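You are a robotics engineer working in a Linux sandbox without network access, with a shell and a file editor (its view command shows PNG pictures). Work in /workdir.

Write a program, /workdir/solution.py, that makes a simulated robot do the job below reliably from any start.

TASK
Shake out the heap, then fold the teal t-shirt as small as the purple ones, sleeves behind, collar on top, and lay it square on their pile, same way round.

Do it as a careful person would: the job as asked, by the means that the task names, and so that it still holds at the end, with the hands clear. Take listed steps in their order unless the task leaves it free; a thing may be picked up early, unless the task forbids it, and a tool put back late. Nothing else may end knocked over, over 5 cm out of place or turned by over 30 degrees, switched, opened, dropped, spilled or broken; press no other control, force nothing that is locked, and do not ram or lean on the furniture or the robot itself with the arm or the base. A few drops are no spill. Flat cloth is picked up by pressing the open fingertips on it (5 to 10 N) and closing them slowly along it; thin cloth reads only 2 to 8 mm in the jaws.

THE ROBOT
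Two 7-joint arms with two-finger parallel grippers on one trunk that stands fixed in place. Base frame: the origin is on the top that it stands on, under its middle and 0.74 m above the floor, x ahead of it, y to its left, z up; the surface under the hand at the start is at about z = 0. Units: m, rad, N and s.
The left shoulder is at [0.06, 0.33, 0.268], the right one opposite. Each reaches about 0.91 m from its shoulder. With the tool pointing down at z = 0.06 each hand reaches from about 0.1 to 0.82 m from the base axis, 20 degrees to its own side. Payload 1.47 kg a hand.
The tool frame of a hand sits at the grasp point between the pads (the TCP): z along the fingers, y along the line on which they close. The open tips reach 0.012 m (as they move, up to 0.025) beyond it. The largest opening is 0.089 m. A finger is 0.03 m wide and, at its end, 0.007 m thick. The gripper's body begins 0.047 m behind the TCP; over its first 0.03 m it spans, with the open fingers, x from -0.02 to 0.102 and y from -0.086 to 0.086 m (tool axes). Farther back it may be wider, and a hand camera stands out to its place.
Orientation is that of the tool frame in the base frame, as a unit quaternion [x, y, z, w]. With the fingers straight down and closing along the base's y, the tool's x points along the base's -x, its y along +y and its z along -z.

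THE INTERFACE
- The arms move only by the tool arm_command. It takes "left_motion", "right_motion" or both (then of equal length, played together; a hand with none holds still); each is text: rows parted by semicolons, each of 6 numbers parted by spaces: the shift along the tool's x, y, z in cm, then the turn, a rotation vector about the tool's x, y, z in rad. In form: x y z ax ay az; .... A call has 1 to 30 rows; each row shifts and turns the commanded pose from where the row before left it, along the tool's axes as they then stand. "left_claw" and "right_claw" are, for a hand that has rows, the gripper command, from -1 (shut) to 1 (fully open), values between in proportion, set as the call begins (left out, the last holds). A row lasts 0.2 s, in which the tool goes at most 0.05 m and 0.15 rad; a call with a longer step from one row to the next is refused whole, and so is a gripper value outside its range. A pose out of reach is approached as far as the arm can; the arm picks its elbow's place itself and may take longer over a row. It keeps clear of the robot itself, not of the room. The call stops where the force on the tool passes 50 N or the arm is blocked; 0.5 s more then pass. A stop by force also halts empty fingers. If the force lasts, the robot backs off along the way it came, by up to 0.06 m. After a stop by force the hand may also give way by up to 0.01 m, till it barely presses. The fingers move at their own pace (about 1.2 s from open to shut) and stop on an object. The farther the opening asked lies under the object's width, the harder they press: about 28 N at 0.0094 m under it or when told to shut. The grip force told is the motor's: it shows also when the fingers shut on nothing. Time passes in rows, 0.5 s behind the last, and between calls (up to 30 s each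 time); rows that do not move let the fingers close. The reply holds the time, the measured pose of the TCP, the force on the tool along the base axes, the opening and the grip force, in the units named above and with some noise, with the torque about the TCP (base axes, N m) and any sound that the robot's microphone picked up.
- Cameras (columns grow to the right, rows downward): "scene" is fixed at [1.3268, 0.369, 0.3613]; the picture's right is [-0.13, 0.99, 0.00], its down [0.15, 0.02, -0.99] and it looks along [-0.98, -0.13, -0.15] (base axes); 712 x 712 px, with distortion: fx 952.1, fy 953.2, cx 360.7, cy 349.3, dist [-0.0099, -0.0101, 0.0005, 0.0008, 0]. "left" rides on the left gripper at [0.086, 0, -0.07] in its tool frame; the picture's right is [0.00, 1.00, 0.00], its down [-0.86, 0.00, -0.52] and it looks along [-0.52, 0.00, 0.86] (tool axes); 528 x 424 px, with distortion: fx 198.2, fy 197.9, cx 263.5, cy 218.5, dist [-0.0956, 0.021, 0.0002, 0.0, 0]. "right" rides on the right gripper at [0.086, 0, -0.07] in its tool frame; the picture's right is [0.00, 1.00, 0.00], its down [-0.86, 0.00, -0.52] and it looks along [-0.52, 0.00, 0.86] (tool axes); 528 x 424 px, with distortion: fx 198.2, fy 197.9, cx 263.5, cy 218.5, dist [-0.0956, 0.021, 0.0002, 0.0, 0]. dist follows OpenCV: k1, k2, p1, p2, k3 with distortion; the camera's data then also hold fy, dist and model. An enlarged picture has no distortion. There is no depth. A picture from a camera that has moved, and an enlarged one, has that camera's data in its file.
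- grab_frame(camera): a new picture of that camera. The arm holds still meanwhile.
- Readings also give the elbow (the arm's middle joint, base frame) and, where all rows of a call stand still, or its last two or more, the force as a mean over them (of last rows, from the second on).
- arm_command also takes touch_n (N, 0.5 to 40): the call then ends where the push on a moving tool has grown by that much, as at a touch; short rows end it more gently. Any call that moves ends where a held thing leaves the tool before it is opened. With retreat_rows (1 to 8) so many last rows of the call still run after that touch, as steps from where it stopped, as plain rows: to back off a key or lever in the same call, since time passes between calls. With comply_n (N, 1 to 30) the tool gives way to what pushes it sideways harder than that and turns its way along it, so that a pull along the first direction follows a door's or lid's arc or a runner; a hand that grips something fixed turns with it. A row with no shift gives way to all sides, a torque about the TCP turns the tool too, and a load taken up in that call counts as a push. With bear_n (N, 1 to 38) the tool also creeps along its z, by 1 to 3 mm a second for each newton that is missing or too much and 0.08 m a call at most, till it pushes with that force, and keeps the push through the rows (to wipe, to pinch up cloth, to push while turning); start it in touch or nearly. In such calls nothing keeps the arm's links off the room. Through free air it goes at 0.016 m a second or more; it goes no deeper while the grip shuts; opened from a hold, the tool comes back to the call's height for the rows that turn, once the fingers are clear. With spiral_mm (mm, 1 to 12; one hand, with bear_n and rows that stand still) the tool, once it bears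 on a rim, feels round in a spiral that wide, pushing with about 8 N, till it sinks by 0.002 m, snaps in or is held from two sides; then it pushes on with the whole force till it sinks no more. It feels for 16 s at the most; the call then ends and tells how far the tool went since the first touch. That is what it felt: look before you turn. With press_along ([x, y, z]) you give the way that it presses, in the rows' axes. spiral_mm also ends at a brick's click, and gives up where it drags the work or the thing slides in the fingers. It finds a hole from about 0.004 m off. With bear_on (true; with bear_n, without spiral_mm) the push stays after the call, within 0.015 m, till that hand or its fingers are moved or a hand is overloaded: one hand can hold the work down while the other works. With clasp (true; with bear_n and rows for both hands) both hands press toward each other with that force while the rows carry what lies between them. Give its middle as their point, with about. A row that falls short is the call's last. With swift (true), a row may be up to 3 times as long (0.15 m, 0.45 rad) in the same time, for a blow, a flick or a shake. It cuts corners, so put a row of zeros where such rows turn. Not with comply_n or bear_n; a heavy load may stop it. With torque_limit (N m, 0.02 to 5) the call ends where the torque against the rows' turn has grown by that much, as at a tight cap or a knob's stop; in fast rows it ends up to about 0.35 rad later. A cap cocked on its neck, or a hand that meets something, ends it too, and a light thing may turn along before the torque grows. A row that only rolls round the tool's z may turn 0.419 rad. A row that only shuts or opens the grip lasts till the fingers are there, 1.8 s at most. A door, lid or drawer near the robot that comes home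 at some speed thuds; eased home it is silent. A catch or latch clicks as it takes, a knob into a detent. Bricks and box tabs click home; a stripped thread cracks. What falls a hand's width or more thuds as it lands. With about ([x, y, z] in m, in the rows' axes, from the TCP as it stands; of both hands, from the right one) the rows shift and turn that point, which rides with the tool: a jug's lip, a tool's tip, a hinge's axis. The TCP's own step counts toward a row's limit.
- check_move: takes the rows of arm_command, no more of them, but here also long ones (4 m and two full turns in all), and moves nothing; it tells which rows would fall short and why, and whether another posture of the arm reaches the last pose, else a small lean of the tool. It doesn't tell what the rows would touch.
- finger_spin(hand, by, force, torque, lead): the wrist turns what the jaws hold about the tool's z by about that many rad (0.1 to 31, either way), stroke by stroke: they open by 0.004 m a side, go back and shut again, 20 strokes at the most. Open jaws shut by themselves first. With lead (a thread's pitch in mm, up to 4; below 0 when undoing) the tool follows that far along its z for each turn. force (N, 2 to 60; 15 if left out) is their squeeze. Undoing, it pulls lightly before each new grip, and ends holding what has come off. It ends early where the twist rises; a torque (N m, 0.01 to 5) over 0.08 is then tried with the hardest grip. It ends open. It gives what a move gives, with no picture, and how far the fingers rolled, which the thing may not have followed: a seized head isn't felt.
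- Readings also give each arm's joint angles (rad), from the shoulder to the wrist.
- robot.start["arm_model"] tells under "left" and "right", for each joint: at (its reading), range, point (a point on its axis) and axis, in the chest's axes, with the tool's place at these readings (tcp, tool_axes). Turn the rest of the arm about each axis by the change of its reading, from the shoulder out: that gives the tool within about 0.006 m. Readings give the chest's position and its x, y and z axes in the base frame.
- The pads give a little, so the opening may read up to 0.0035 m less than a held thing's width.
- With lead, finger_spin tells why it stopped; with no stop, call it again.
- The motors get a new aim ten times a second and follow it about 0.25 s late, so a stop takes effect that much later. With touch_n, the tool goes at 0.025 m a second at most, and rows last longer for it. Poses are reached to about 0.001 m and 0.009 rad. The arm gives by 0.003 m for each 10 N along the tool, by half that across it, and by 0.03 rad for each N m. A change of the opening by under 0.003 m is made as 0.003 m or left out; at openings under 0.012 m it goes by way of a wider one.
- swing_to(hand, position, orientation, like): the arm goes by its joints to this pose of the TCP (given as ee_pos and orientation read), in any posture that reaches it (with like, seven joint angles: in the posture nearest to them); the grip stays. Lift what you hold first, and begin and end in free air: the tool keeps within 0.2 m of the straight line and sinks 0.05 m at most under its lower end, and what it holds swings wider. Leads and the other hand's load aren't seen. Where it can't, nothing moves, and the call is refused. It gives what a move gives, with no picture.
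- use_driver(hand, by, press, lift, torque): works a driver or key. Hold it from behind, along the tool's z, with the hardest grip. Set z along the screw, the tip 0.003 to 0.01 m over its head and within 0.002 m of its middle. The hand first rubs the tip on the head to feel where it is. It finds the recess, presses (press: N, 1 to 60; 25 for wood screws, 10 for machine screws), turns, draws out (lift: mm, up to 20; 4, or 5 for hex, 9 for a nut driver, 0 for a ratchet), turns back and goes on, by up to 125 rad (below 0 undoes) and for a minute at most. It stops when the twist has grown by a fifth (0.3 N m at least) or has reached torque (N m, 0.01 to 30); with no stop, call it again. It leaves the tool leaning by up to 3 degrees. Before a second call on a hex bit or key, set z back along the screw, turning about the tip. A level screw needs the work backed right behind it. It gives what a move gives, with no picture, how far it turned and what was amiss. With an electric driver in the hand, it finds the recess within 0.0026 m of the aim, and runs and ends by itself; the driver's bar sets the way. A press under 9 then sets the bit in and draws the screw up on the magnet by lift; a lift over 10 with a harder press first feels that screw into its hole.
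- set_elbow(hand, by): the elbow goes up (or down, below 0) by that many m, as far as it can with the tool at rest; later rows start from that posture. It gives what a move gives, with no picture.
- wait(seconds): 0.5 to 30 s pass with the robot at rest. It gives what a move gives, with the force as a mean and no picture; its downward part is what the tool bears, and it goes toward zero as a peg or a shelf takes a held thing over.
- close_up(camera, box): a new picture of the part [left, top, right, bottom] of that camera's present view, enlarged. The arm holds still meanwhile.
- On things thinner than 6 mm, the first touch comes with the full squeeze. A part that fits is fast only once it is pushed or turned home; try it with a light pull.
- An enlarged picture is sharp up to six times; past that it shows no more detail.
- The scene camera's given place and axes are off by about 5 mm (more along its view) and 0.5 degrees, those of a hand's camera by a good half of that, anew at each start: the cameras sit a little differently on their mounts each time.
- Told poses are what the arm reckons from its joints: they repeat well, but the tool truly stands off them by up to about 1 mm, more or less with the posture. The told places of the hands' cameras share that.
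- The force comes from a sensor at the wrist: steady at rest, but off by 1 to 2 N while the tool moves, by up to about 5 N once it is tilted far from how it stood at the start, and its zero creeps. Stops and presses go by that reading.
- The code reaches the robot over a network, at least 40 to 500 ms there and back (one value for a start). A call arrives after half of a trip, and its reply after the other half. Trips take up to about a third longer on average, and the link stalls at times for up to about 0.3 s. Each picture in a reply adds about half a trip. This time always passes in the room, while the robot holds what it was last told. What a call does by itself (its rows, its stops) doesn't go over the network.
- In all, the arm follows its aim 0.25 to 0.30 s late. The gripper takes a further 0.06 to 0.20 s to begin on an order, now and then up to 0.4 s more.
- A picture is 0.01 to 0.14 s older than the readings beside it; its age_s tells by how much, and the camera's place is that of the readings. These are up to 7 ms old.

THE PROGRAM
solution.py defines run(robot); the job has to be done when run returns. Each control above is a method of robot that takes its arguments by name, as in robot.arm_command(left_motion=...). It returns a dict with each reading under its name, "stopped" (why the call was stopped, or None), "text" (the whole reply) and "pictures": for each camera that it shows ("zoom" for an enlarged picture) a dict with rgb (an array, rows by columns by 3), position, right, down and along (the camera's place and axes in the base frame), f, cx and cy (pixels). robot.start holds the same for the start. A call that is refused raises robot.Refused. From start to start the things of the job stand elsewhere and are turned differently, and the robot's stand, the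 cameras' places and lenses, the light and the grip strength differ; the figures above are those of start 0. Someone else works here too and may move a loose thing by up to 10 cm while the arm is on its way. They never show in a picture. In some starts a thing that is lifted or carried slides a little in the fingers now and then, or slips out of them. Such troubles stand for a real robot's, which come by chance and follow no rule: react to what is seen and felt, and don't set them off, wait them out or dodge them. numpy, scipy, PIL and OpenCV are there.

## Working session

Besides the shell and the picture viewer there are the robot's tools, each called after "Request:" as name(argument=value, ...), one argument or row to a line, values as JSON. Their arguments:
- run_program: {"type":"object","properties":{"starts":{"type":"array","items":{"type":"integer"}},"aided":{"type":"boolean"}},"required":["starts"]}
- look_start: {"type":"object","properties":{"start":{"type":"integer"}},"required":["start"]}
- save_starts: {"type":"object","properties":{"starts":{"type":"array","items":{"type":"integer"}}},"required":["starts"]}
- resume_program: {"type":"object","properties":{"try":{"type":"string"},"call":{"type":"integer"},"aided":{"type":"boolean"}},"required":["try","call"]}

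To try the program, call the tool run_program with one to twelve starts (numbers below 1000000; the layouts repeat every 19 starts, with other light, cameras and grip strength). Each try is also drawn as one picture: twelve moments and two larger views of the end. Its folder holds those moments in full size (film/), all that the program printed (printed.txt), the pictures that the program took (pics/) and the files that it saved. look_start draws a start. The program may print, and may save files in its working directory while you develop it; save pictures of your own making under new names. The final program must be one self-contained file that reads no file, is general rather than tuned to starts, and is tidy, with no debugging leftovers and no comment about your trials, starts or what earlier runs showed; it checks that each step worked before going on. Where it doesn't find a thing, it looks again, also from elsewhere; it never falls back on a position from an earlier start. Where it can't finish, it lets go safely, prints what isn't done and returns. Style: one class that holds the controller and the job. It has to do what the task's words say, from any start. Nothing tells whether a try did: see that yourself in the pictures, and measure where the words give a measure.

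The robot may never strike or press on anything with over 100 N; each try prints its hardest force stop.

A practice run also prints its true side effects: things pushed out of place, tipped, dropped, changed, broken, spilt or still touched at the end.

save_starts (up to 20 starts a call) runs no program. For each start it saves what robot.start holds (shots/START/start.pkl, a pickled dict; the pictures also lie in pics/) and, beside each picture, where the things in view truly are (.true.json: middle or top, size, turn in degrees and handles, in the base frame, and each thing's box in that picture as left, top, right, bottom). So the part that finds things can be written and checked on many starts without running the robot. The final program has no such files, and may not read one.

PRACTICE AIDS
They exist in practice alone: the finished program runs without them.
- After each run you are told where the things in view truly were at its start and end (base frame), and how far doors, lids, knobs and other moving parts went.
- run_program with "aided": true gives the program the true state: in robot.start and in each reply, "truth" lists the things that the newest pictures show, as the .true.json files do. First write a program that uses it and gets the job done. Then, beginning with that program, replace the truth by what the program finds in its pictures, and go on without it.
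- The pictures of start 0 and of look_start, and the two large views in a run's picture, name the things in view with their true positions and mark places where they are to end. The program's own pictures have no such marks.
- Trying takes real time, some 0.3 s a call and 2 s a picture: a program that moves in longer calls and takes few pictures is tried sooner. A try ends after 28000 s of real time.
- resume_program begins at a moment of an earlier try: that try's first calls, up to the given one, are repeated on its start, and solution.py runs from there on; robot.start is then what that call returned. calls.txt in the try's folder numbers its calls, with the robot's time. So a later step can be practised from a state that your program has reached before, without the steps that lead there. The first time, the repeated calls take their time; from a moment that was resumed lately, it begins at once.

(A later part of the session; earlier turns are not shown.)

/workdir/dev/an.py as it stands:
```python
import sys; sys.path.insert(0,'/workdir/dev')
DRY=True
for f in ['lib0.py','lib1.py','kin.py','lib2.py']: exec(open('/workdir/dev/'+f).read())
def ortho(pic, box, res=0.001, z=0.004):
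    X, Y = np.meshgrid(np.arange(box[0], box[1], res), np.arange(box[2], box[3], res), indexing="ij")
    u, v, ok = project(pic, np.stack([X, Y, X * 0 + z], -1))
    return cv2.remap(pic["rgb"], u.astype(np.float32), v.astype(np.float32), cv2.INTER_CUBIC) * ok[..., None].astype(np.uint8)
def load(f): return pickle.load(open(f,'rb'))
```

```bash
cd /workdir; cat w/b_move.py; cat w/c_see.py
```

```text
    # ---------------------------------------------------------------- moving

    def name(self, hand):
        return ("left", "right")[::self.side][hand]

    def read(self, hand, what):
        return self.reply[f"{self.name(hand)}_{what}"]

    def call(self, control, **arguments):
        self.reply = getattr(self.robot, control)(**arguments)
        if self.reply["stopped"]:
            raise RuntimeError(self.reply["stopped"])

    def tool(self, pose):
        """Position and rotation of the tool in the base frame."""
        tilt = Rotation.from_rotvec([self.side * pose.lean.imag, -pose.lean.real, 0])
        return (np.array([pose.xy.real, self.side * pose.xy.imag, pose.z]),
                tilt * Rotation.from_euler("xz", [np.pi, self.side * pose.yaw]))

    def pose(self, hand):
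        """The measured pose; the last joint tells which way round the wrist is wound."""
        x, y, z = self.read(hand, "ee_pos")
        rotation = Rotation.from_quat(self.read(hand, "orientation"))
        fingers = rotation.apply([0, 0, 1])
        lean = unit(complex(fingers[0], self.side * fingers[1])) * np.arccos(np.clip(-fingers[2], -1, 1))
        pose = Pose(complex(x, self.side * y), z, 0.0, lean)
        yaw = self.side * (self.tool(pose)[1].inv() * rotation).as_rotvec()[2] * -1
        wound = self.heading(hand, pose.xy) + (1, -1)[hand] * self.read(hand, "joint angles")[6]
        return pose._replace(yaw=wound + wrap(yaw - wound))

    @staticmethod
    def heading(hand, xy):
        return np.angle(xy - BASE[hand])

    @staticmethod
    def within_reach(hand, pose):
        """The pose, leaning out or in as much as the arm needs."""
        out, radius = unit(pose.xy - BASE[hand]), abs(pose.xy - BASE[hand])
        leans = pose.lean + out * np.arange(0, 1.4, 0.005) * (1 if radius > 0.4 else -0.4)
        wrists = abs(out * (radius - 0.02) - WRIST * leans * np.sinc(abs(leans) / np.pi))
        fine = (np.hypot(wrists, pose.z + WRIST * np.cos(abs(leans)) - SHOULDER_Z) < ARM) & (wrists > 0.25)
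        return pose._replace(lean=leans[np.argmax(fine) if fine.any() else -1])

    def rows(self, hand, poses):
        place, rotation = np.array(self.read(hand, "ee_pos")), Rotation.from_quat(self.read(hand, "orientation"))
        rows = []
        for target, turned in map(self.tool, poses):
            rows.append(np.r_[100 * rotation.inv().apply(target - place), (rotation.inv() * turned).as_rotvec()])
            place, rotation = target, turned
        return ";".join(" ".join(f"{value:.4f}" for value in row) for row in rows)

    def play(self, paths, opening=None, **options):
        """Plays one pose a row, for one hand or both."""
        for first in range(0, len(next(iter(paths.values()))), 30):
            arguments = {f"{self.name(h)}_motion": self.rows(h, path[first:first + 30]) for h, path in paths.items()}
            if opening is not None:
                arguments.update({f"{self.name(h)}_claw": 2 * opening / MAX_OPENING - 1 for h in paths})
            self.call("arm_command", **arguments, **options)
        if any(self.read(h, "width") < 0.0007 for h in self.holding):
            raise RuntimeError("the cloth is not in the fingers")

    def move(self, *stations, pace=0.045, opening=None):
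        """Moves through stations, each a pose for every hand that moves, by at most pace a row."""
        last = {h: self.pose(h) for h in stations[0]}
        paths = {h: [] for h in last}
        for station in stations:
            for count in range(1, 200):
                parts = {h: [last[h]] + [self.within_reach(h, Pose(*(a + (b - a) * k / count for a, b in zip(last[h], station[h]))))
                                         for k in range(1, count + 1)] for h in last}
                if all(max(np.hypot(abs(b.xy - a.xy), b.z - a.z), np.hypot(b.yaw - a.yaw, abs(b.lean - a.lean)) / 3) <= pace
                       for part in parts.values() for a, b in zip(part, part[1:])):
                    break
            for h in last:
                paths[h] += parts[h][1:]
                last[h] = parts[h][-1]
        self.play(paths, opening, swift=pace > 0.045)
        for h, goal in last.items():
            if np.hypot(abs(self.pose(h).xy - goal.xy), self.pose(h).z - goal.z) > 0.025:
                raise RuntimeError(f"the {self.name(h)} hand did not get there")

    def swing(self, hand, pose, elbow=0.0):
        """Brings an empty hand to a pose with the arm in a plain posture, the elbow turned outward by elbow."""
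        position, rotation = self.tool(self.within_reach(hand, pose))
        heading, sign = self.heading(hand, pose.xy), (1, -1)[hand]
        like = [elbow - sign * heading, -0.5, -elbow, 2.1, 0, 1.3, sign * (pose.yaw - heading)]
        self.call("swing_to", hand=self.name(hand), position=position.tolist(),
                  orientation=rotation.as_quat().tolist(), like=[float(q) for q in like])

    def pinch_pose(self, hand, xy, inward, spin=0.0):
        """The pose for taking an edge: the jaws are level and close along inward, if the arm can reach so."""
        heading = self.heading(hand, xy)
        spin += wrap(np.angle(inward) + np.pi / 2 - heading - spin, np.pi)
        lean = self.within_reach(hand, Pose(xy, TOUCH_Z, 0)).lean
        if abs(lean) > 0.15:
            spin = np.clip(wrap(spin, np.pi), -0.5, 0.5)
        camera = cis(heading + spin)
        return Pose(xy + 0.012 * inward * abs(along(inward, camera)), TOUCH_Z, heading + spin,
                    camera * along(lean, camera) / max(np.cos(spin) ** 2, 0.25))

    def pinch(self, spots, opening=PINCH):
        """Takes edges, given for each hand as a pose and the way into the cloth.

        The inner finger presses on the cloth and stays put; the outer one comes to it over the table.
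        """
        self.move({h: pose._replace(z=pose.z + 0.08) for h, (pose, _) in spots.items()}, pace=0.11, opening=opening)
        self.move({h: pose for h, (pose, _) in spots.items()})
        self.play({h: [self.pose(h)] * 3 for h in spots}, bear_n=7)
        paths = {}
        for h, (_, inward) in spots.items():
            pose = self.pose(h)
            shift = 1j * cis(pose.yaw) * along(inward, 1j * cis(pose.yaw)) * opening / 2
            paths[h] = [pose._replace(xy=pose.xy + k * shift) for k in (0.35, 0.7, 1, 1, 1)]
        self.holding |= set(spots)
        self.play(paths, 0, bear_n=7, press_along=[0, 0, 1])

    def release(self, outward):
        """Lets go; each hand leaves outward, so that its inner finger lays the pinched edge flat."""
        poses = {h: self.pose(h) for h in outward}
        self.holding -= set(outward)
        self.play({h: [pose] for h, pose in poses.items()}, 0.025)
        self.move({h: p._replace(xy=p.xy + outward[h], z=p.z + 0.004) for h, p in poses.items()},
                  {h: p._replace(xy=p.xy + outward[h] - 0.05 * p.lean, z=p.z + 0.09) for h, p in poses.items()})

    def shake(self):
        poses = {h: self.pose(h) for h in self.holding}
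        swings = ((0.05, -0.02), (-0.05, -0.02), (0.05, -0.02), (-0.05, -0.02), (0, 0))
        self.play({h: [p._replace(xy=p.xy + dx, z=p.z + dz) for dx, dz in swings] for h, p in poses.items()}, swift=True)

    # ---------------------------------------------------------------- seeing

    @staticmethod
    def is_teal(rgb):
        r, g, b = np.moveaxis(cv2.GaussianBlur(rgb, (0, 0), 0.8) + 4.0, -1, 0)
        return (g > 1.25 * r) & (b > 1.15 * r) & (b < 1.3 * g) & (g > 20)

    def plan(self, picture, colour, z):
        """Redraws a picture on the level z and finds the largest thing of a colour."""
        i, j = np.indices(CELLS, np.float32)
        ray = np.stack([CORNER.real + CELL * i, self.side * (CORNER.imag + CELL * j), np.full(CELLS, z)], -1)
        x, y, depth = ((ray - picture["position"]) @ np.array([picture[k] for k in ("right", "down", "along")]).T).T
        x, y = (x / np.maximum(depth, 1e-3)).T, (y / np.maximum(depth, 1e-3)).T
        square = x * x + y * y
        k1, k2 = picture["dist"][:2] if picture.get("dist") is not None else (0, 0)
        bend = 1 + square * (k1 + square * k2)
        u = picture["cx"] + picture["f"] * x * bend
        v = picture["cy"] + picture.get("fy", picture["f"]) * y * bend
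        rows, columns = picture["rgb"].shape[:2]
        seen = (square < 5) & (u >= 0) & (u <= columns - 1) & (v >= 0) & (v <= rows - 1)
        u, v = (np.where(seen, w, -9).astype(np.float32) for w in (u, v))
        rgb = cv2.remap(picture["rgb"], u, v, cv2.INTER_LINEAR)
        mask = cv2.morphologyEx(colour(rgb).astype(np.uint8), cv2.MORPH_OPEN, np.ones((3, 3)))
        count, labels, stats, _ = cv2.connectedComponentsWithStats(
            cv2.morphologyEx(mask, cv2.MORPH_CLOSE, np.ones((7, 7))))
        mask = binary_fill_holes(labels == 1 + np.argmax(stats[1:, 4])) if count > 1 else mask > 0
        return Plan(rgb, mask, seen, CORNER + CELL * (np.argwhere(mask) @ [1, 1j]))

    @staticmethod
    def draw(polygons, corner, cell, shape):
        """The mask that these polygons cover."""
        image = np.zeros(shape, np.uint8)
        for polygon in polygons:
            z = (polygon - corner) / cell * 16
            cv2.fillPoly(image, [np.rint(np.c_[z.imag, z.real]).astype(np.int32)], 1, shift=4)
        return image > 0

    @staticmethod
    def layers(fit):
        """The outlines of the part before the crease and of the part turned over."""
        beyond = along(OUTLINE - MIDDLE, fit.normal) - fit.offset
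        over = np.maximum(beyond, 0)
        parts = [OUTLINE - over * fit.normal, OUTLINE - (beyond + over) * fit.normal]
        return [fit.origin + fit.axis * part for part in parts[:1 + (over.max() > 0)]]

    def refine(self, plan, fit, creased):
        """Shifts and turns the pattern, and its crease, till it covers the shirt best."""
        low = np.maximum(np.argwhere(plan.mask).min(0) - 30, 0)
        high = np.argwhere(plan.mask).max(0) + 30
        mask = plan.mask[low[0]:high[0], low[1]:high[1]]
        corner, middle = CORNER + CELL * complex(*low), fit.origin + fit.axis * MIDDLE

        def varied(step):
            x, y, turn, swivel, shift = np.r_[step, 0, 0][:5]
            axis = fit.axis * cis(0.06 * turn)
            return Fit(middle + 0.012 * complex(x, y) - axis * MIDDLE, axis, fit.normal * cis(0.06 * swivel),
                       fit.offset + 0.012 * shift, 0)

        def miss(step):
            drawn = self.draw(self.layers(varied(step)), corner, CELL, mask.shape)
            return np.count_nonzero(drawn ^ mask) / np.count_nonzero(drawn | mask)

        n = 5 if creased else 3
        best = minimize(miss, np.zeros(n), method="Nelder-Mead",
                        options=dict(initial_simplex=np.eye(n + 1, n, -1), xatol=0.05, fatol=1e-3, maxfev=40 * n))
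        return varied(best.x)._replace(score=1 - best.fun)

    def fit_flat(self, plan):
        """Where the pattern, lying open, covers the shirt best."""
        centre, small = plan.points.mean(), plan.mask[::4, ::4]
        fits = [Fit(centre - axis * MIDDLE, axis, 1, 1, 0) for axis in cis(deg(np.arange(0, 360, 6)))]
        misses = [np.count_nonzero(self.draw(self.layers(f), CORNER, 4 * CELL, small.shape) ^ small) for f in fits]
        return self.refine(plan, fits[np.argmin(misses)], False)

    def fit_creased(self, plan):
        """Where the pattern, folded once along a long side of the shirt's outline, covers it best."""
        cell, corner, shape = 0.008, -0.52 - 0.32j, (70, 80)
        grid = corner + cell * (np.moveaxis(np.indices(shape), 0, -1) @ [1, 1j])
        if self.creases is None:
            fits, masks = [], []
            for normal in cis(deg(np.arange(0, 360, 6))):
                for offset in np.arange(0, along(OUTLINE - MIDDLE, normal).max(), 0.02):
                    fit = Fit(-offset - MIDDLE / normal, 1 / normal, normal, offset, 0)
                    centre = grid[self.draw(self.layers(fit), corner, cell, shape)].mean()
                    fits.append(fit._replace(origin=fit.origin - 1j * centre.imag))
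                    masks.append(self.draw(self.layers(fits[-1]), corner, cell, shape).ravel())
            self.creases = fits, np.array(masks, np.float32)
        fits, masks = self.creases
        hull = cv2.convexHull(np.c_[plan.points.real, plan.points.imag].astype(np.float32))
        hull = cv2.approxPolyDP(hull, 0.015, True)[:, 0] @ [1, 1j]
        centre, found = plan.points.mean(), []
        for a, b in zip(hull, np.roll(hull, 1)):
            if abs(b - a) < 0.12:
                continue
            outward = unit(b - a) * 1j * np.sign(along(a - centre, (b - a) * 1j))
            foot = centre + outward * (along(a - centre, outward) - 0.006)
            mask = self.lookup(plan.mask, foot + outward * grid).ravel().astype(np.float32)
            both = masks @ mask
            scores = both / (masks.sum(1) + mask.sum() - both)
            for k in np.argsort(-scores)[:2]:
                found.append(fits[k]._replace(origin=foot + outward * fits[k].origin, axis=outward * fits[k].axis,
                                              score=scores[k]))
        found = [self.refine(plan, fit, True) for fit in sorted(found, key=lambda f: -f.score)[:3]]
        return max(found, key=lambda f: f.score, default=Fit(centre, 1, 1, 1, 0))

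    @staticmethod
    def lookup(image, points):
        """The cells of a plan at these points."""
        z = (np.asarray(points) - CORNER) / CELL
        return image[np.clip(np.rint(z.real), 0, CELLS[0] - 1).astype(int),
                     np.clip(np.rint(z.imag), 0, CELLS[1] - 1).astype(int)]

    def print_on(self, plan, colour):
        """The points of the picture printed on a shirt."""
        inner = cv2.erode(plan.mask.astype(np.uint8), np.ones((9, 9))) > 0
        red = plan.rgb[..., 0].astype(float)
        marks = inner & ~colour(plan.rgb) & (red > 1.5 * np.median(red[plan.mask]))
        return CORNER + CELL * (np.argwhere(marks) @ [1, 1j])

    @staticmethod
    def is_purple(rgb):
        r, g, b = np.moveaxis(cv2.GaussianBlur(rgb, (0, 0), 0.8) + 4.0, -1, 0)
        return (r > 1.15 * g) & (b > 1.15 * g) & (b > 0.8 * r)

    def look_from(self, hand, xy, z, colour, level):
        """A plan of the table round xy, taken by this hand from the height z."""
        heading = self.heading(hand, xy)
        self.swing(hand, Pose(xy, z, heading, deg(12) * cis(heading)), 0.3 * (hand == MAIN))
        picture = self.robot.close_up(camera=self.name(hand), box=[70, 0, 460, 313])["pictures"]["zoom"]
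        return self.plan(picture, colour, level)

    def look(self):
        """A plan of the shirt, with the helping arm out of the way."""
        if abs(self.pose(AID).xy - PARK.xy) > 0.02:
            self.swing(AID, PARK)
        plan = self.look_from(MAIN, 0.32 + 0.5j, 0.45, self.is_teal, 0.006)
        if len(plan.points) < 2000:
            raise RuntimeError("the shirt is not in view")
        return plan

    def find_pile(self):
        """The middle of the pile and the way from its collar to its crease."""
        xy = 0.33 + 0.03j
        for _ in range(2):
            plan = self.look_from(AID, xy, 0.34, self.is_purple, PILE_Z)
            xy, before = plan.points.mean(), xy
            if abs(xy - before) < 0.04:
                break
        middle, size, angle = cv2.minAreaRect(np.c_[plan.points.real, plan.points.imag].astype(np.float32))
        middle, axis = complex(*middle), cis(deg(angle + 90 * (size[1] > size[0])))
        return middle, axis * np.sign(along(self.print_on(plan, self.is_purple).mean() - middle, axis))

    def corner(self, plan, guess, outward, within=0.05):
        """The shirt's outermost point near a guess, and the way from it into the cloth."""
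        points = plan.points[plan.points.real < self.edge - 0.005]
        near = points[abs(points - guess) < within]
        if not len(near):
            raise RuntimeError("a corner of the shirt is not where it should be")
        out = along(near, outward)
        tip = near[out > out.max() - 0.003].mean()
        return tip, unit(points[abs(points - tip) < 0.04].mean() - tip)

    def far_end(self, plan, origin):
        """The corner that lies farthest from origin."""
        end = plan.points[np.argmax(abs(plan.points - origin))]
        return self.corner(plan, end, unit(end - origin), 0.1)

    def free_corner(self, plan, fit, point):
        """Where a hem corner or sleeve tip lies, or None if other cloth lies over or under it."""
        outward = unit(-1 + 1j * np.sign(point.imag) if point.real < MIDDLE else 0.25 + 1j * np.sign(point.imag))
        beyond = along(point - MIDDLE, fit.normal) - fit.offset
        image = point - 2 * beyond * fit.normal
        outline = np.c_[PATTERN.real, PATTERN.imag].astype(np.float32)
        if abs(beyond) > 0.045 and cv2.pointPolygonTest(outline, (image.real, image.imag), True) > -0.02:
            return None
        if abs(beyond) <= 0.045:
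            outward = unit(outward - along(outward, fit.normal) * fit.normal)
        elif beyond > 0:
            outward -= 2 * along(outward, fit.normal) * fit.normal
        return self.corner(plan, fit.origin + fit.axis * (image if beyond > 0 else point), fit.axis * outward, 0.07)

    def border(self, plan, fit, length, side):
        """How far from the shirt's middle line its edge lies on one side, at this distance from the hem."""
        across = np.arange(0, 0.3, CELL / 2)
        covered = self.lookup(plan.mask, fit.origin + fit.axis * (length + 1j * side * across))
        return across[covered].max(initial=0)
```

```bash
cd /workdir; cat w/d_job.py; cat w/tail.py; cat dev/fake.py
```

```text
    # ---------------------------------------------------------------- opening the heap

    def drag(self, corner):
        """Lifts the shirt by one corner, shakes it and trails it over the table, so that it lies at full length."""
        self.pinch({MAIN: (self.pinch_pose(MAIN, *corner), corner[1])})
        start = self.pose(MAIN)
        self.move({MAIN: start._replace(z=0.15)}, {MAIN: Pose(0.4 + 0.62j, 0.56, deg(40))}, pace=0.075)
        self.shake()
        self.trail()

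    def trail(self):
        way = ((0.38 + 0.78j, 0.52, 50), (0.37 + 0.57j, 0.22, 30), (0.36 + 0.39j, 0.08, 10), (0.36 + 0.3j, 0.04, 0))
        self.move(*({MAIN: Pose(xy, z, deg(yaw))} for xy, z, yaw in way), pace=0.06)
        self.dragged_to = self.pose(MAIN).xy
        self.release({MAIN: -0.025j})

    def spread(self, corners, span, end, angle):
        """Lifts the shirt by two corners, shakes it out and draws it in over the table's edge.

        The helping hand ends at end, with the main hand in the direction angle from it.
        """
        line = np.pi / 2 + wrap(np.angle(corners[MAIN][0] - corners[AID][0]) - np.pi / 2)
        self.pinch({h: (self.pinch_pose(h, *corner, (line - angle) / 2), corner[1]) for h, corner in corners.items()})
        start = {h: self.pose(h) for h in corners}
        gap = abs(start[MAIN].xy - start[AID].xy)

        def both(xy, z, direction, width=span):
            places = {AID: xy, MAIN: xy + width * cis(direction)}
            yaws = {h: start[h].yaw + direction - line for h in places}
            yaws[AID] = np.clip(yaws[AID], deg(-70), deg(105))
            yaws[MAIN] = np.clip(yaws[MAIN], self.heading(MAIN, places[MAIN]) - 2.4, self.heading(MAIN, places[MAIN]) + 2.4)
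            return {h: Pose(places[h], z, yaws[h]) for h in places}

        up, hang = np.pi / 2, 0.48 + 0.3j - 0.5j * span
        self.move({h: pose._replace(xy=pose.xy + 0.04, z=0.12) for h, pose in start.items()},
                  both((start[AID].xy + hang) / 2 + 0.03, 0.3, (line + up) / 2, min(gap, span)),
                  both(hang, 0.52, up), pace=0.075)
        self.shake()
        bow = 0.2j * (angle - up)
        self.move(both(0.64 + 0.22j, 0.38, up), both(0.645 + 1j * (end.imag - 0.015), 0.11, up), pace=0.075)
        self.move(both(0.56 + 1j * end.imag + 0.55 * bow, 0.06, up + 0.35 * (angle - up)),
                  both(0.42 + 1j * end.imag + 0.9 * bow, 0.05, up + 0.75 * (angle - up)),
                  both(end + 0.115 + 0.65 * bow, 0.04, angle), both(end, 0.036, angle))
        self.release({AID: -0.02 * cis(angle), MAIN: 0.02 * cis(angle)})

    def can_take(self, aid, main):
        """Whether the two hands can pinch these corners together."""
        return (aid is not None and main is not None
                and abs(aid[0] - BASE[AID]) < FAR and abs(aid[0] - BASE[MAIN]) > 0.14
                and abs(main[0] - BASE[MAIN]) > 0.2 and abs(main[0] - aid[0]) > 0.2
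                and main[0].imag > aid[0].imag - 0.12)

    def spread_by_side(self, tip, hem):
        self.spread({AID: tip, MAIN: hem}, 0.3, 0.205 + 0.285j, deg(114))

    def open_further(self, plan):
        """One step from a heap or a partly open shirt toward one that lies open."""
        dragged_to, self.dragged_to = self.dragged_to, None
        fit = self.fit_creased(plan)
        if fit.score > 0.8:
            tips, hems = ([self.free_corner(plan, fit, p) for p in (point, point.conjugate())] for point in (TIP, HEM))
            for tip, hem in zip(tips, hems):
                if self.can_take(tip, hem):
                    return self.spread_by_side(tip, hem)
            for tip, other in zip(tips, tips[::-1]):
                if self.can_take(tip, other):
                    return self.spread({AID: tip, MAIN: other}, 0.465, 0.225 + 0.26j, deg(98))
            for tip in tips:
                if tip is not None and abs(tip[0] - BASE[MAIN]) > 0.22:
                    return self.drag(tip)
        if dragged_to is None:
            clear = plan._replace(points=plan.points[abs(plan.points - BASE[MAIN]) > 0.24])
            return self.drag(self.far_end(clear, plan.points.mean()))
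        far = self.far_end(plan, dragged_to)
        near = self.far_end(plan, far[0])
        length = abs(far[0] - near[0])
        if length > 0.42 and self.can_take(near, far):
            return self.spread({AID: near, MAIN: far}, min(length - 0.01, 0.48), 0.225 + 0.26j, deg(95))
        return self.drag(far)

    def turn_over(self, plan, fit):
        """Passes the far sleeve to the helping hand and spreads the shirt by that side, on its other face."""
        tip, hem = (self.free_corner(plan, fit, point) for point in (TIP, HEM))
        spot = self.edge - 0.035 + 0.29j
        self.pinch({MAIN: (self.pinch_pose(MAIN, *tip, deg(40)), tip[1])})
        start = self.pose(MAIN)
        yaw = start.yaw + wrap(np.pi * 0.75 - np.angle(tip[1]))
        self.move({MAIN: start._replace(z=0.08)}, {MAIN: Pose(spot + 0.05j, 0.07, yaw)}, {MAIN: Pose(spot, 0.036, yaw)})
        self.release({MAIN: 0.02 * cis(-np.pi / 4)})
        plan = self.look()
        tip = self.corner(plan, spot, cis(-np.pi / 4), 0.06)
        hem = self.corner(plan, spot + 0.33 * unit(hem[0] - spot), -hem[1], 0.1)
        self.spread_by_side(tip, hem)

    # ---------------------------------------------------------------- folding

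    def arc(self, ends, z=0.036):
        """Carries the held edges over to ends, low enough not to pull on the cloth that stays."""
        start = {h: self.pose(h) for h in ends}
        stations = []
        for turn in np.linspace(0, np.pi, 9)[1:]:
            k = (1 - np.cos(turn)) / 2
            stations.append({h: Pose(p.xy + k * (ends[h] - p.xy),
                                     p.z + k * (z - p.z) + (0.4 * abs(ends[h] - p.xy) + 0.01) * np.sin(turn),
                                     p.yaw, p.lean * (1 - k)) for h, p in start.items()})
        self.move(*stations)

    def fold_side(self, plan, fit, side, lengths, spins):
        """Folds one side in, taking its edge at the given distance from the hem with each hand."""
        inward, spots, ends = -1j * side * fit.axis, {}, {}
        for h, length in lengths.items():
            edge = self.border(plan, fit, length, side)
            xy = fit.origin + fit.axis * (length + 1j * side * edge)
            spots[h] = self.pinch_pose(h, xy, inward, spins[h]), inward
            held = edge if length > MIDDLE else HEM.imag
            ends[h] = fit.origin + fit.axis * (length + 1j * side * (WIDTH + PINCH / 2 + 0.004 - held))
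        self.pinch(spots)
        self.arc(ends)
        self.release({h: 0.02 * inward for h in ends})

    def fold_sides(self, plan, fit):
        self.fold_side(plan, fit, -1, {AID: 0.29, MAIN: 0.02}, {AID: deg(-100), MAIN: 0})
        self.fold_side(self.look(), fit, 1, {MAIN: 0.28}, {MAIN: deg(-20)})
        self.fold_side(self.look(), fit, 1, {MAIN: 0.02}, {MAIN: deg(20)})

    def fold_in_half(self, plan, fit):
        """Takes both shoulders, draws the strip into reach and lays the collar on the hem."""
        spots = {}
        for h, side in ((AID, -1), (MAIN, 1)):
            xy, _ = self.corner(plan, fit.origin + fit.axis * (0.4 + 0.5j * side * WIDTH), fit.axis * cis(side * deg(62)))
            inward = -fit.axis * cis(side * deg(40))
            spots[h] = self.pinch_pose(h, xy, inward, deg(-60 if h == AID else 60)), inward
        self.swing(MAIN, spots[MAIN][0]._replace(z=0.2), 1.0)
        self.pinch(spots)
        start = {h: self.pose(h) for h in spots}
        middle = (start[MAIN].xy + start[AID].xy) / 2
        length = along(middle - fit.origin, fit.axis)
        half = abs(start[MAIN].xy - start[AID].xy) / 2 + 0.002
        pull = next(d for d in np.arange(0.1, 0.3, 0.005)
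                    if abs(fit.origin + fit.axis * (d - 1j * half) - BASE[AID]) < 0.78)

        def both(forward, z, lean=0.0):
            xy = middle + fit.axis * (forward - length)
            return {h: Pose(xy + 1j * side * half * fit.axis, z, start[h].yaw, lean * fit.axis)
                    for h, side in ((AID, -1), (MAIN, 1))}

        self.move(both(length + 0.02, 0.07), both(length + pull - 0.03, 0.13))
        self.move(*(both(pull + forward, z, lean) for forward, z, lean in
                    ((0.27, 0.18, 0), (0.17, 0.19, 0), (0.08, 0.15, 0.1), (0.02, 0.09, 0.2), (-0.005, 0.05, 0.25))))
        self.release({h: -0.025 * fit.axis for h in spots})

    def lay_on_pile(self, plan, toward_crease):
        """Takes the folded shirt by its crease and draws it onto the pile from the collar end."""
        pile, way = self.find_pile()
        self.swing(AID, PARK)
        middle, size, angle = cv2.minAreaRect(np.c_[plan.points.real, plan.points.imag].astype(np.float32))
        axis = toward_crease * cis(wrap(deg(angle) - np.angle(toward_crease), np.pi / 2))
        shirt = Fit(complex(*middle), axis * 1j, 1, 1, 0)
        half, spots = 0.07, {}
        for h, side in ((AID, -1), (MAIN, 1)):
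            xy = shirt.origin + axis * (self.border(plan, shirt, side * half, -1) - 0.004 + 1j * side * half)
            pose = self.pinch_pose(h, xy, -axis, deg(-20 if h == AID else 60))
            spots[h] = pose._replace(lean=pose.lean + (h == AID) * deg(15) * 1j * axis), -axis
        self.swing(MAIN, spots[MAIN][0]._replace(z=0.2), 1.0)
        self.pinch(spots, 0.045)
        start = {h: self.pose(h) for h in spots}
        here = (start[MAIN].xy + start[AID].xy) / 2

        def both(xy, z, direction, lean=0.0):
            return {h: Pose(xy + 1j * side * half * direction, z, start[h].yaw + np.angle(direction / axis),
                            direction * (lean + (h == AID) * deg(15) * 1j)) for h, side in ((AID, -1), (MAIN, 1))}

        self.move(both(here - 0.02 * axis, 0.1, axis), both(here - 0.08 * axis, 0.22, axis),
                  both(here - 0.1 * axis, 0.33, axis), both(pile + 0.02 * way, 0.33, way))
        self.move(both(pile - 0.15 * way, 0.32, way), both(pile - 0.15 * way, 0.245, way))
        self.move(*(both(pile + forward * way, PILE_Z + z, way, lean) for forward, z, lean in
                    ((-0.08, 0.17, 0), (-0.01, 0.115, -0.15), (0.05, 0.07, -0.3), (0.095, 0.036, -0.4))))
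        self.release({h: 0.025 * way for h in spots})

    # ---------------------------------------------------------------- the job

    def recover(self):
        """Puts down whatever is still held, on the table, and lifts the hands."""
        self.holding = {h for h in self.holding if self.read(h, "width") > 0.0007}
        for h in sorted(set((MAIN, AID)) - self.holding):
            pose = self.pose(h)
            self.move({h: pose._replace(z=max(pose.z, 0.16))}, opening=0.03)
        for h in sorted(self.holding, reverse=True):
            if h == AID and MAIN in self.holding:
                self.release({h: 0})
            else:
                if h == MAIN:
                    self.swing(AID, PARK)
                else:
                    self.swing(MAIN, Pose(0.25 + 0.75j, 0.35, deg(65)))
                pose = self.pose(h)
                self.move({h: pose._replace(z=max(pose.z, 0.3))}, {h: Pose(0.38 + 0.34j, 0.3, self.heading(h, 0.38 + 0.34j))})
                self.move({h: self.pose(h)._replace(xy=0.34 + 0.36j, z=0.08)})
                self.release({h: 0})

    def step(self):
        """Does the next thing that the shirt needs; tells whether the job is done."""
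        plan = self.look()
        fit = self.fit_flat(plan)
        placed = abs(wrap(np.angle(fit.axis) + deg(55))) < deg(20)
        if placed and fit.score > 0.85 and len(self.print_on(plan, self.is_teal)) > 150:
            self.turn_over(plan, fit)
        elif placed and fit.score > 0.925:
            self.fold_sides(plan, fit)
            self.fold_in_half(self.look(), fit)
            self.lay_on_pile(self.look(), fit.axis)
            return True
        else:
            self.open_further(plan)
        return False

    def run(self):
        for _ in range(MAX_STEPS):
            try:
                if self.step():
                    break
            except (RuntimeError, self.robot.Refused):
                self.recover()
        self.swing(MAIN, Pose(0.35 + 0.45j, 0.35, deg(20)))


def run(robot):
    ShirtFolder(robot).run()


# ======================= dev tail
import pickle, time, traceback, builtins, os
np.set_printoptions(precision=3, suppress=True, linewidth=170)
DRY = globals().get("DRY", False)
_log = None if DRY else open("log.txt", "a")
def log(*a): builtins.print(*a, file=_log, flush=True)
def fmt(x):
    if isinstance(x, Plan): return "plan"
    if isinstance(x, Fit): return "Fit(O=%s th=%.0f n=%.0f off=%.3f sc=%.3f)" % (fmt(x.origin), np.degrees(np.angle(x.axis)), np.degrees(np.angle(x.normal)), x.offset, x.score)
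    if isinstance(x, Pose): return "(%.3f,%.3f,%.3f y%.0f l%.0f@%.0f)" % (x.xy.real, x.xy.imag, x.z, np.degrees(x.yaw), np.degrees(abs(x.lean)), np.degrees(np.angle(x.lean)))
    if isinstance(x, complex): return "(%.3f,%.3f)" % (x.real, x.imag)
    if isinstance(x, float): return "%.3f" % x
    if isinstance(x, dict): return "{" + " ".join("%s:%s" % (k, fmt(v)) for k, v in x.items()) + "}"
    if isinstance(x, (list, tuple)): return "[" + " ".join(fmt(v) for v in x) + "]"
    if isinstance(x, np.ndarray) and x.size > 8: return "arr%s" % (x.shape,)
    return str(x)
class Spy:
    def __init__(s, robot): s.r = robot; s.start = robot.start; s.Refused = robot.Refused; s.n = 0; s.t0 = time.time(); s.last = robot.start; s.k = 0
    def __getattr__(s, name):
        def f(**a):
            try: r = getattr(s.r, name)(**a)
            except s.Refused as e: log("  REFUSED", name, str(e)[:300]); raise
            s.n += 1
            if "left_ee_pos" in r: s.last = r
            hs = [h for h in ("left", "right") if h + "_motion" in a or a.get("hand") == h]
            for h in hs:
                log("  #%d t=%.1f/%.0f %s %s p=%s F=%s w=%.4f e=%s q=%s" % (s.n, r["time"], time.time() - s.t0, name[:3], h[0], np.array(r[h + "_ee_pos"]), np.round(r[h + "_contact_force"], 1), r[h + "_width"], np.round(r[h + "_elbow"], 2), np.round(r[h + "_joint angles"], 1)))
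            if r.get("stopped"): log("  STOPPED", r["stopped"])
            if name in ("close_up", "grab_frame"):
                pic = next(iter(r["pictures"].values())); s.k += 1
                if not DRY: pickle.dump(dict(pic=pic, truth=r.get("truth"), n=s.n, cam=a["camera"], read={k: v for k, v in s.last.items() if k not in ("pictures", "text")}), open("v_%02d.pkl" % s.k, "wb"))
                t = [o for o in r.get("truth") or [] if "teal" in o["name"]]
                log("  #%d PIC v_%02d %s" % (s.n, s.k, a["camera"]), {k: t[0][k] for k in ("own_corners", "neck", "top_z", "lies_open")} if t else "")
            return r
        return f
def trace(name, ret=False):
    f = getattr(ShirtFolder, name)
    def g(self, *a, **k):
        if not ret: log(">", name, fmt(list(a)), fmt(k) if k else "")
        try: r = f(self, *a, **k)
        except (RuntimeError, self.robot.Refused) as e: log("! %s failed: %s" % (name, str(e)[:200])); raise
        if ret: log("=", name, fmt(r))
        return r
    setattr(ShirtFolder, name, g)
for _n in "drag spread turn_over fold_side fold_in_half lay_on_pile recover pinch open_further".split():
    if hasattr(ShirtFolder, _n): trace(_n)
for _n in "fit_flat fit_creased find_pile".split(): trace(_n, True)
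def main(f): f.run()
# kinematic dry run of a script: prints elbow / wrist extremes
import sys, pickle, numpy as np
class Refused(Exception): pass
class Fake:
    Refused = Refused
    def __init__(s, G, start=0):
        s.G = G; s.start = pickle.load(open('/workdir/shots/%d/start.pkl' % start, 'rb'))
        import json; s.start['truth'] = json.load(open('/workdir/shots/%d/pics/000_scene.true.json' % start))['things']
        s.k = {h: G['Kin'](s.start, h) for h in ('left', 'right')}
        s.st = dict(s.start); s.q = {h: np.array(s.start['arm_model'][h]['at']) for h in s.k}
    def arm_command(s, **a):
        Rot = s.G['Rot']; n = 0
        for h in s.k:
            if h + '_motion' not in a: continue
            p, R, _, _ = s.k[h].fk(s.q[h]); ex = 9; worst = 0; dqm = 0
            rows = a[h + '_motion'].split(';'); n = len(rows); assert n <= 30
            for r in rows:
                v = np.array(r.split(), float); m = 3 if a.get('swift') else 1
                assert np.linalg.norm(v[:3]) <= 5 * m + 1e-3, v
                assert np.linalg.norm(v[3:]) <= max(0.15 * m, 0.419 if abs(v[:5]).max() < 1e-6 else 0) + 1e-4, v
                p = p + R @ v[:3] / 100; R = R @ Rot.from_rotvec(v[3:]).as_matrix()
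                q, e = s.k[h].ik(s.q[h], p, R); dqm = max(dqm, abs(q - s.q[h]).max()); s.q[h] = q; worst = max(worst, e)
                pts = s.k[h].fk(q)[2]; ex = min(ex, pts[2][0], pts[3][0])
            tp, tR, pts, _ = s.k[h].fk(s.q[h])
            s.st[h + '_ee_pos'] = list(tp); s.st[h + '_orientation'] = list(Rot.from_matrix(tR).as_quat()); s.st[h + '_joint angles'] = list(s.q[h])
            print('      [%s rows %d minelbowx %.2f err %.3f dq %.2f elbow %s wrist %s]' % (h, n, ex, worst, dqm, np.round(pts[3], 2), np.round(pts[4], 2)), '!!!!' if ex < -0.1 or worst > 0.003 else '')
        s.st['time'] += 0.2 * n + 0.65
        return dict(s.st)
    def set_elbow(s, hand, by):
        k = s.k[hand]; q = s.q[hand]; p, R, pts, _ = k.fk(q); z0 = pts[3][2]
        for _ in range(200):
            tp, tR, pts, axs = k.fk(q); J = np.vstack([np.cross(axs, tp - pts).T, axs.T]); n = np.linalg.svd(J)[2][-1]
            c = [k.ik(q + sg * 0.03 * n, p, R)[0] for sg in (1, -1)]; zs = [k.fk(x)[2][3][2] * np.sign(by) for x in c]
            if max(zs) <= pts[3][2] * np.sign(by) or abs(pts[3][2] - z0) > abs(by): break
            q = c[int(np.argmax(zs))]
        s.q[hand] = q; s.st[hand + '_joint angles'] = list(q); return dict(s.st)
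    def swing_to(s, hand, position, orientation, like):
        Rot = s.G['Rot']; q, e = s.k[hand].ik(like, np.array(position), Rot.from_quat(orientation).as_matrix()); s.q[hand] = q
        tp, tR, pts, _ = s.k[hand].fk(q); print('      [swing', np.round(pts[3], 2), e, ']')
        s.st[hand + '_ee_pos'] = list(tp); s.st[hand + '_orientation'] = list(Rot.from_matrix(tR).as_quat()); s.st[hand + '_joint angles'] = list(q); s.st['time'] += 2
        return dict(s.st)
    def grab_frame(s, camera): return dict(s.st, pictures=s.start['pictures'])
    def close_up(s, camera, box): return dict(s.st, pictures={'zoom': s.start['pictures'][camera]})
    def wait(s, seconds): return dict(s.st)
if __name__ == '__main__':
    import os; os.makedirs('/tmp/dry', exist_ok=True); os.chdir('/tmp/dry')
    G = {'DRY': True}; exec(open('/workdir/solution.py').read(), G)
    f = Fake(G, int(sys.argv[1]) if len(sys.argv) > 1 else 0)
    if len(sys.argv) > 2:
        rd = pickle.load(open('/workdir/' + sys.argv[2], 'rb'))['read']; f.st.update(rd); f.start = dict(f.start, **rd)
        for h in f.q: f.q[h] = np.array(rd[h + '_joint angles'])
    G['run'](f)
```

```bash
cd /workdir; cat dev/kin.py; cat w/tfit.py; cat dev/om.py; ls runs/012_start0 runs/014_start0 runs/005_start3 runs/011_start3 | head -120
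```

```text
class Kin:
    def __init__(s, start, h):
        m = start["arm_model"][h]; c = np.array(start["chest position"]); A = np.array(start["chest axes"]).T
        s.q0 = np.array(m["at"]); s.lim = np.array(m["range"])
        s.pt = np.array(m["point"]) @ A.T + c; ax = np.array(m["axis"]) @ A.T; s.ax = ax / np.linalg.norm(ax, axis=1)[:, None]
        s.p0 = A @ m["tcp"] + c; s.R0 = Rot.from_matrix(A @ np.array(m["tool_axes"]).T).as_matrix()
    def fk(s, q):
        R, t = np.eye(3), np.zeros(3); pts, axs = [], []
        M = Rot.from_rotvec(s.ax * (q - s.q0)[:, None]).as_matrix()
        for i in range(7):
            p = R @ s.pt[i] + t; pts.append(p); axs.append(R @ s.ax[i])
            R = R @ M[i]; t = p - R @ s.pt[i]
        return R @ s.p0 + t, R @ s.R0, np.array(pts), np.array(axs)
    def ik(s, q, p, R, n=30):
        q = np.array(q, float)
        for _ in range(n):
            tp, tR, pts, axs = s.fk(q)
            e = np.r_[p - tp, 0.3 * Rot.from_matrix(R @ tR.T).as_rotvec()]
            if np.linalg.norm(e) < 3e-4: break
            J = np.vstack([np.cross(axs, tp - pts).T, 0.3 * axs.T])
            dq = J.T @ np.linalg.solve(J @ J.T + 1e-4 * np.eye(6), e)
            q = np.clip(q + dq * min(1, 0.3 / np.abs(dq).max()), s.lim[:, 0], s.lim[:, 1])
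        return q, np.linalg.norm(e)
import sys, pickle, time; sys.path.insert(0,'/workdir/dev')
exec(open('/workdir/w/core.py').read())
from mont import mont
s=ShirtFolder.__new__(ShirtFolder); s.side=1; s.creases=None
ims=[]
for f in sys.argv[1:]:
    d=pickle.load(open(f,'rb')); t=time.process_time(); p=s.plan(d['pic'],s.is_teal,0.006); t1=time.process_time()
    a=s.fit_flat(p); t2=time.process_time(); c=s.fit_creased(p); t3=time.process_time(); pr=s.print_on(p,s.is_teal)
    print(f,'area %.4f flat %.3f th %.0f creased %.3f off %.3f n %.0f print %.5f  t %.2f %.2f %.2f'%(len(p.points)*CELL**2,a.score,np.degrees(np.angle(a.axis)),c.score,c.offset,np.degrees(np.angle(c.normal)),len(pr)*CELL**2,t1-t,t2-t1,t3-t2))
    im=p.rgb[:,:,::-1].copy()
    for fit,col in ((a,(0,255,255)),(c,(0,0,255))):
        for L in s.layers(fit):
            z=(L-CORNER)/CELL*16; cv2.polylines(im,[np.rint(np.c_[z.imag,z.real]).astype(np.int32)],True,col,1,cv2.LINE_AA,shift=4)
    im=im[140:470,370:750].copy(); cv2.putText(im,'%s %.2f %.2f'%(f[5:].replace('start','s')[:-4],a.score,c.score),(3,13),0,0.45,(255,255,255),1); ims.append(im)
mont(ims,'/workdir/tmp/a.jpg',4,380,330)
exec(open('/workdir/dev/an.py').read())
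import argparse
from mont import mont
a=argparse.ArgumentParser(); a.add_argument('f',nargs='+'); a.add_argument('-c',type=int,default=3); a.add_argument('-w',type=int,default=560); a.add_argument('-b',type=float,nargs=4,default=[0.0,0.6,0.2,0.8]); a.add_argument('-z',type=float,default=0.006)
a=a.parse_args(); ims=[]
for f in a.f:
    d=load(f); res=(a.b[3]-a.b[2])/a.w; im=ortho(d['pic'],a.b,res,a.z); m=teal(im)>0
    g=np.median(im[m][:,1]) if m.any() else 100
    o=np.clip((im[:,:,::-1].astype(float)*130/g-110)*1.5+110,0,255).astype(np.uint8).copy()
    for x in np.arange(np.ceil(a.b[0]*10)/10,a.b[1],0.1):
        for y in np.arange(np.ceil(a.b[2]*10)/10,a.b[3],0.1): cv2.drawMarker(o,(int((y-a.b[2])/res),int((x-a.b[0])/res)),(255,255,255),cv2.MARKER_CROSS,5)
    cv2.putText(o,f.replace('runs/','').replace('start','s').replace('.pkl',''),(3,13),0,0.45,(0,255,255),1); ims.append(o)
mont(ims,'/workdir/tmp/a.jpg',a.c,ims[0].shape[1],ims[0].shape[0])
runs/005_start3:
calls.txt
film
film.png
log.txt
pics
printed.txt
solution.py
t_a0.png
t_a1.png
t_a2.png
v_a0.pkl
v_a1.pkl
v_a2.pkl

runs/011_start3:
calls.txt
film
film.png
log.txt
pics
printed.txt
solution.py
t_f0.png
v_f0.pkl

runs/012_start0:
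calls.txt
film
film.png
log.txt
pics
printed.txt
solution.py
t_g0.png
v_g0.pkl
v_hang.pkl

runs/014_start0:
calls.txt
film
film.png
log.txt
pics
printed.txt
solution.py
t_h0.png
t_h1.png
t_h2.png
v_end.pkl
v_ends.pkl
v_h0.pkl
v_h1.pkl
v_h2.pkl
v_hang0.pkl
v_hang1.pkl
v_hang2.pkl
v_hang3.pkl
```

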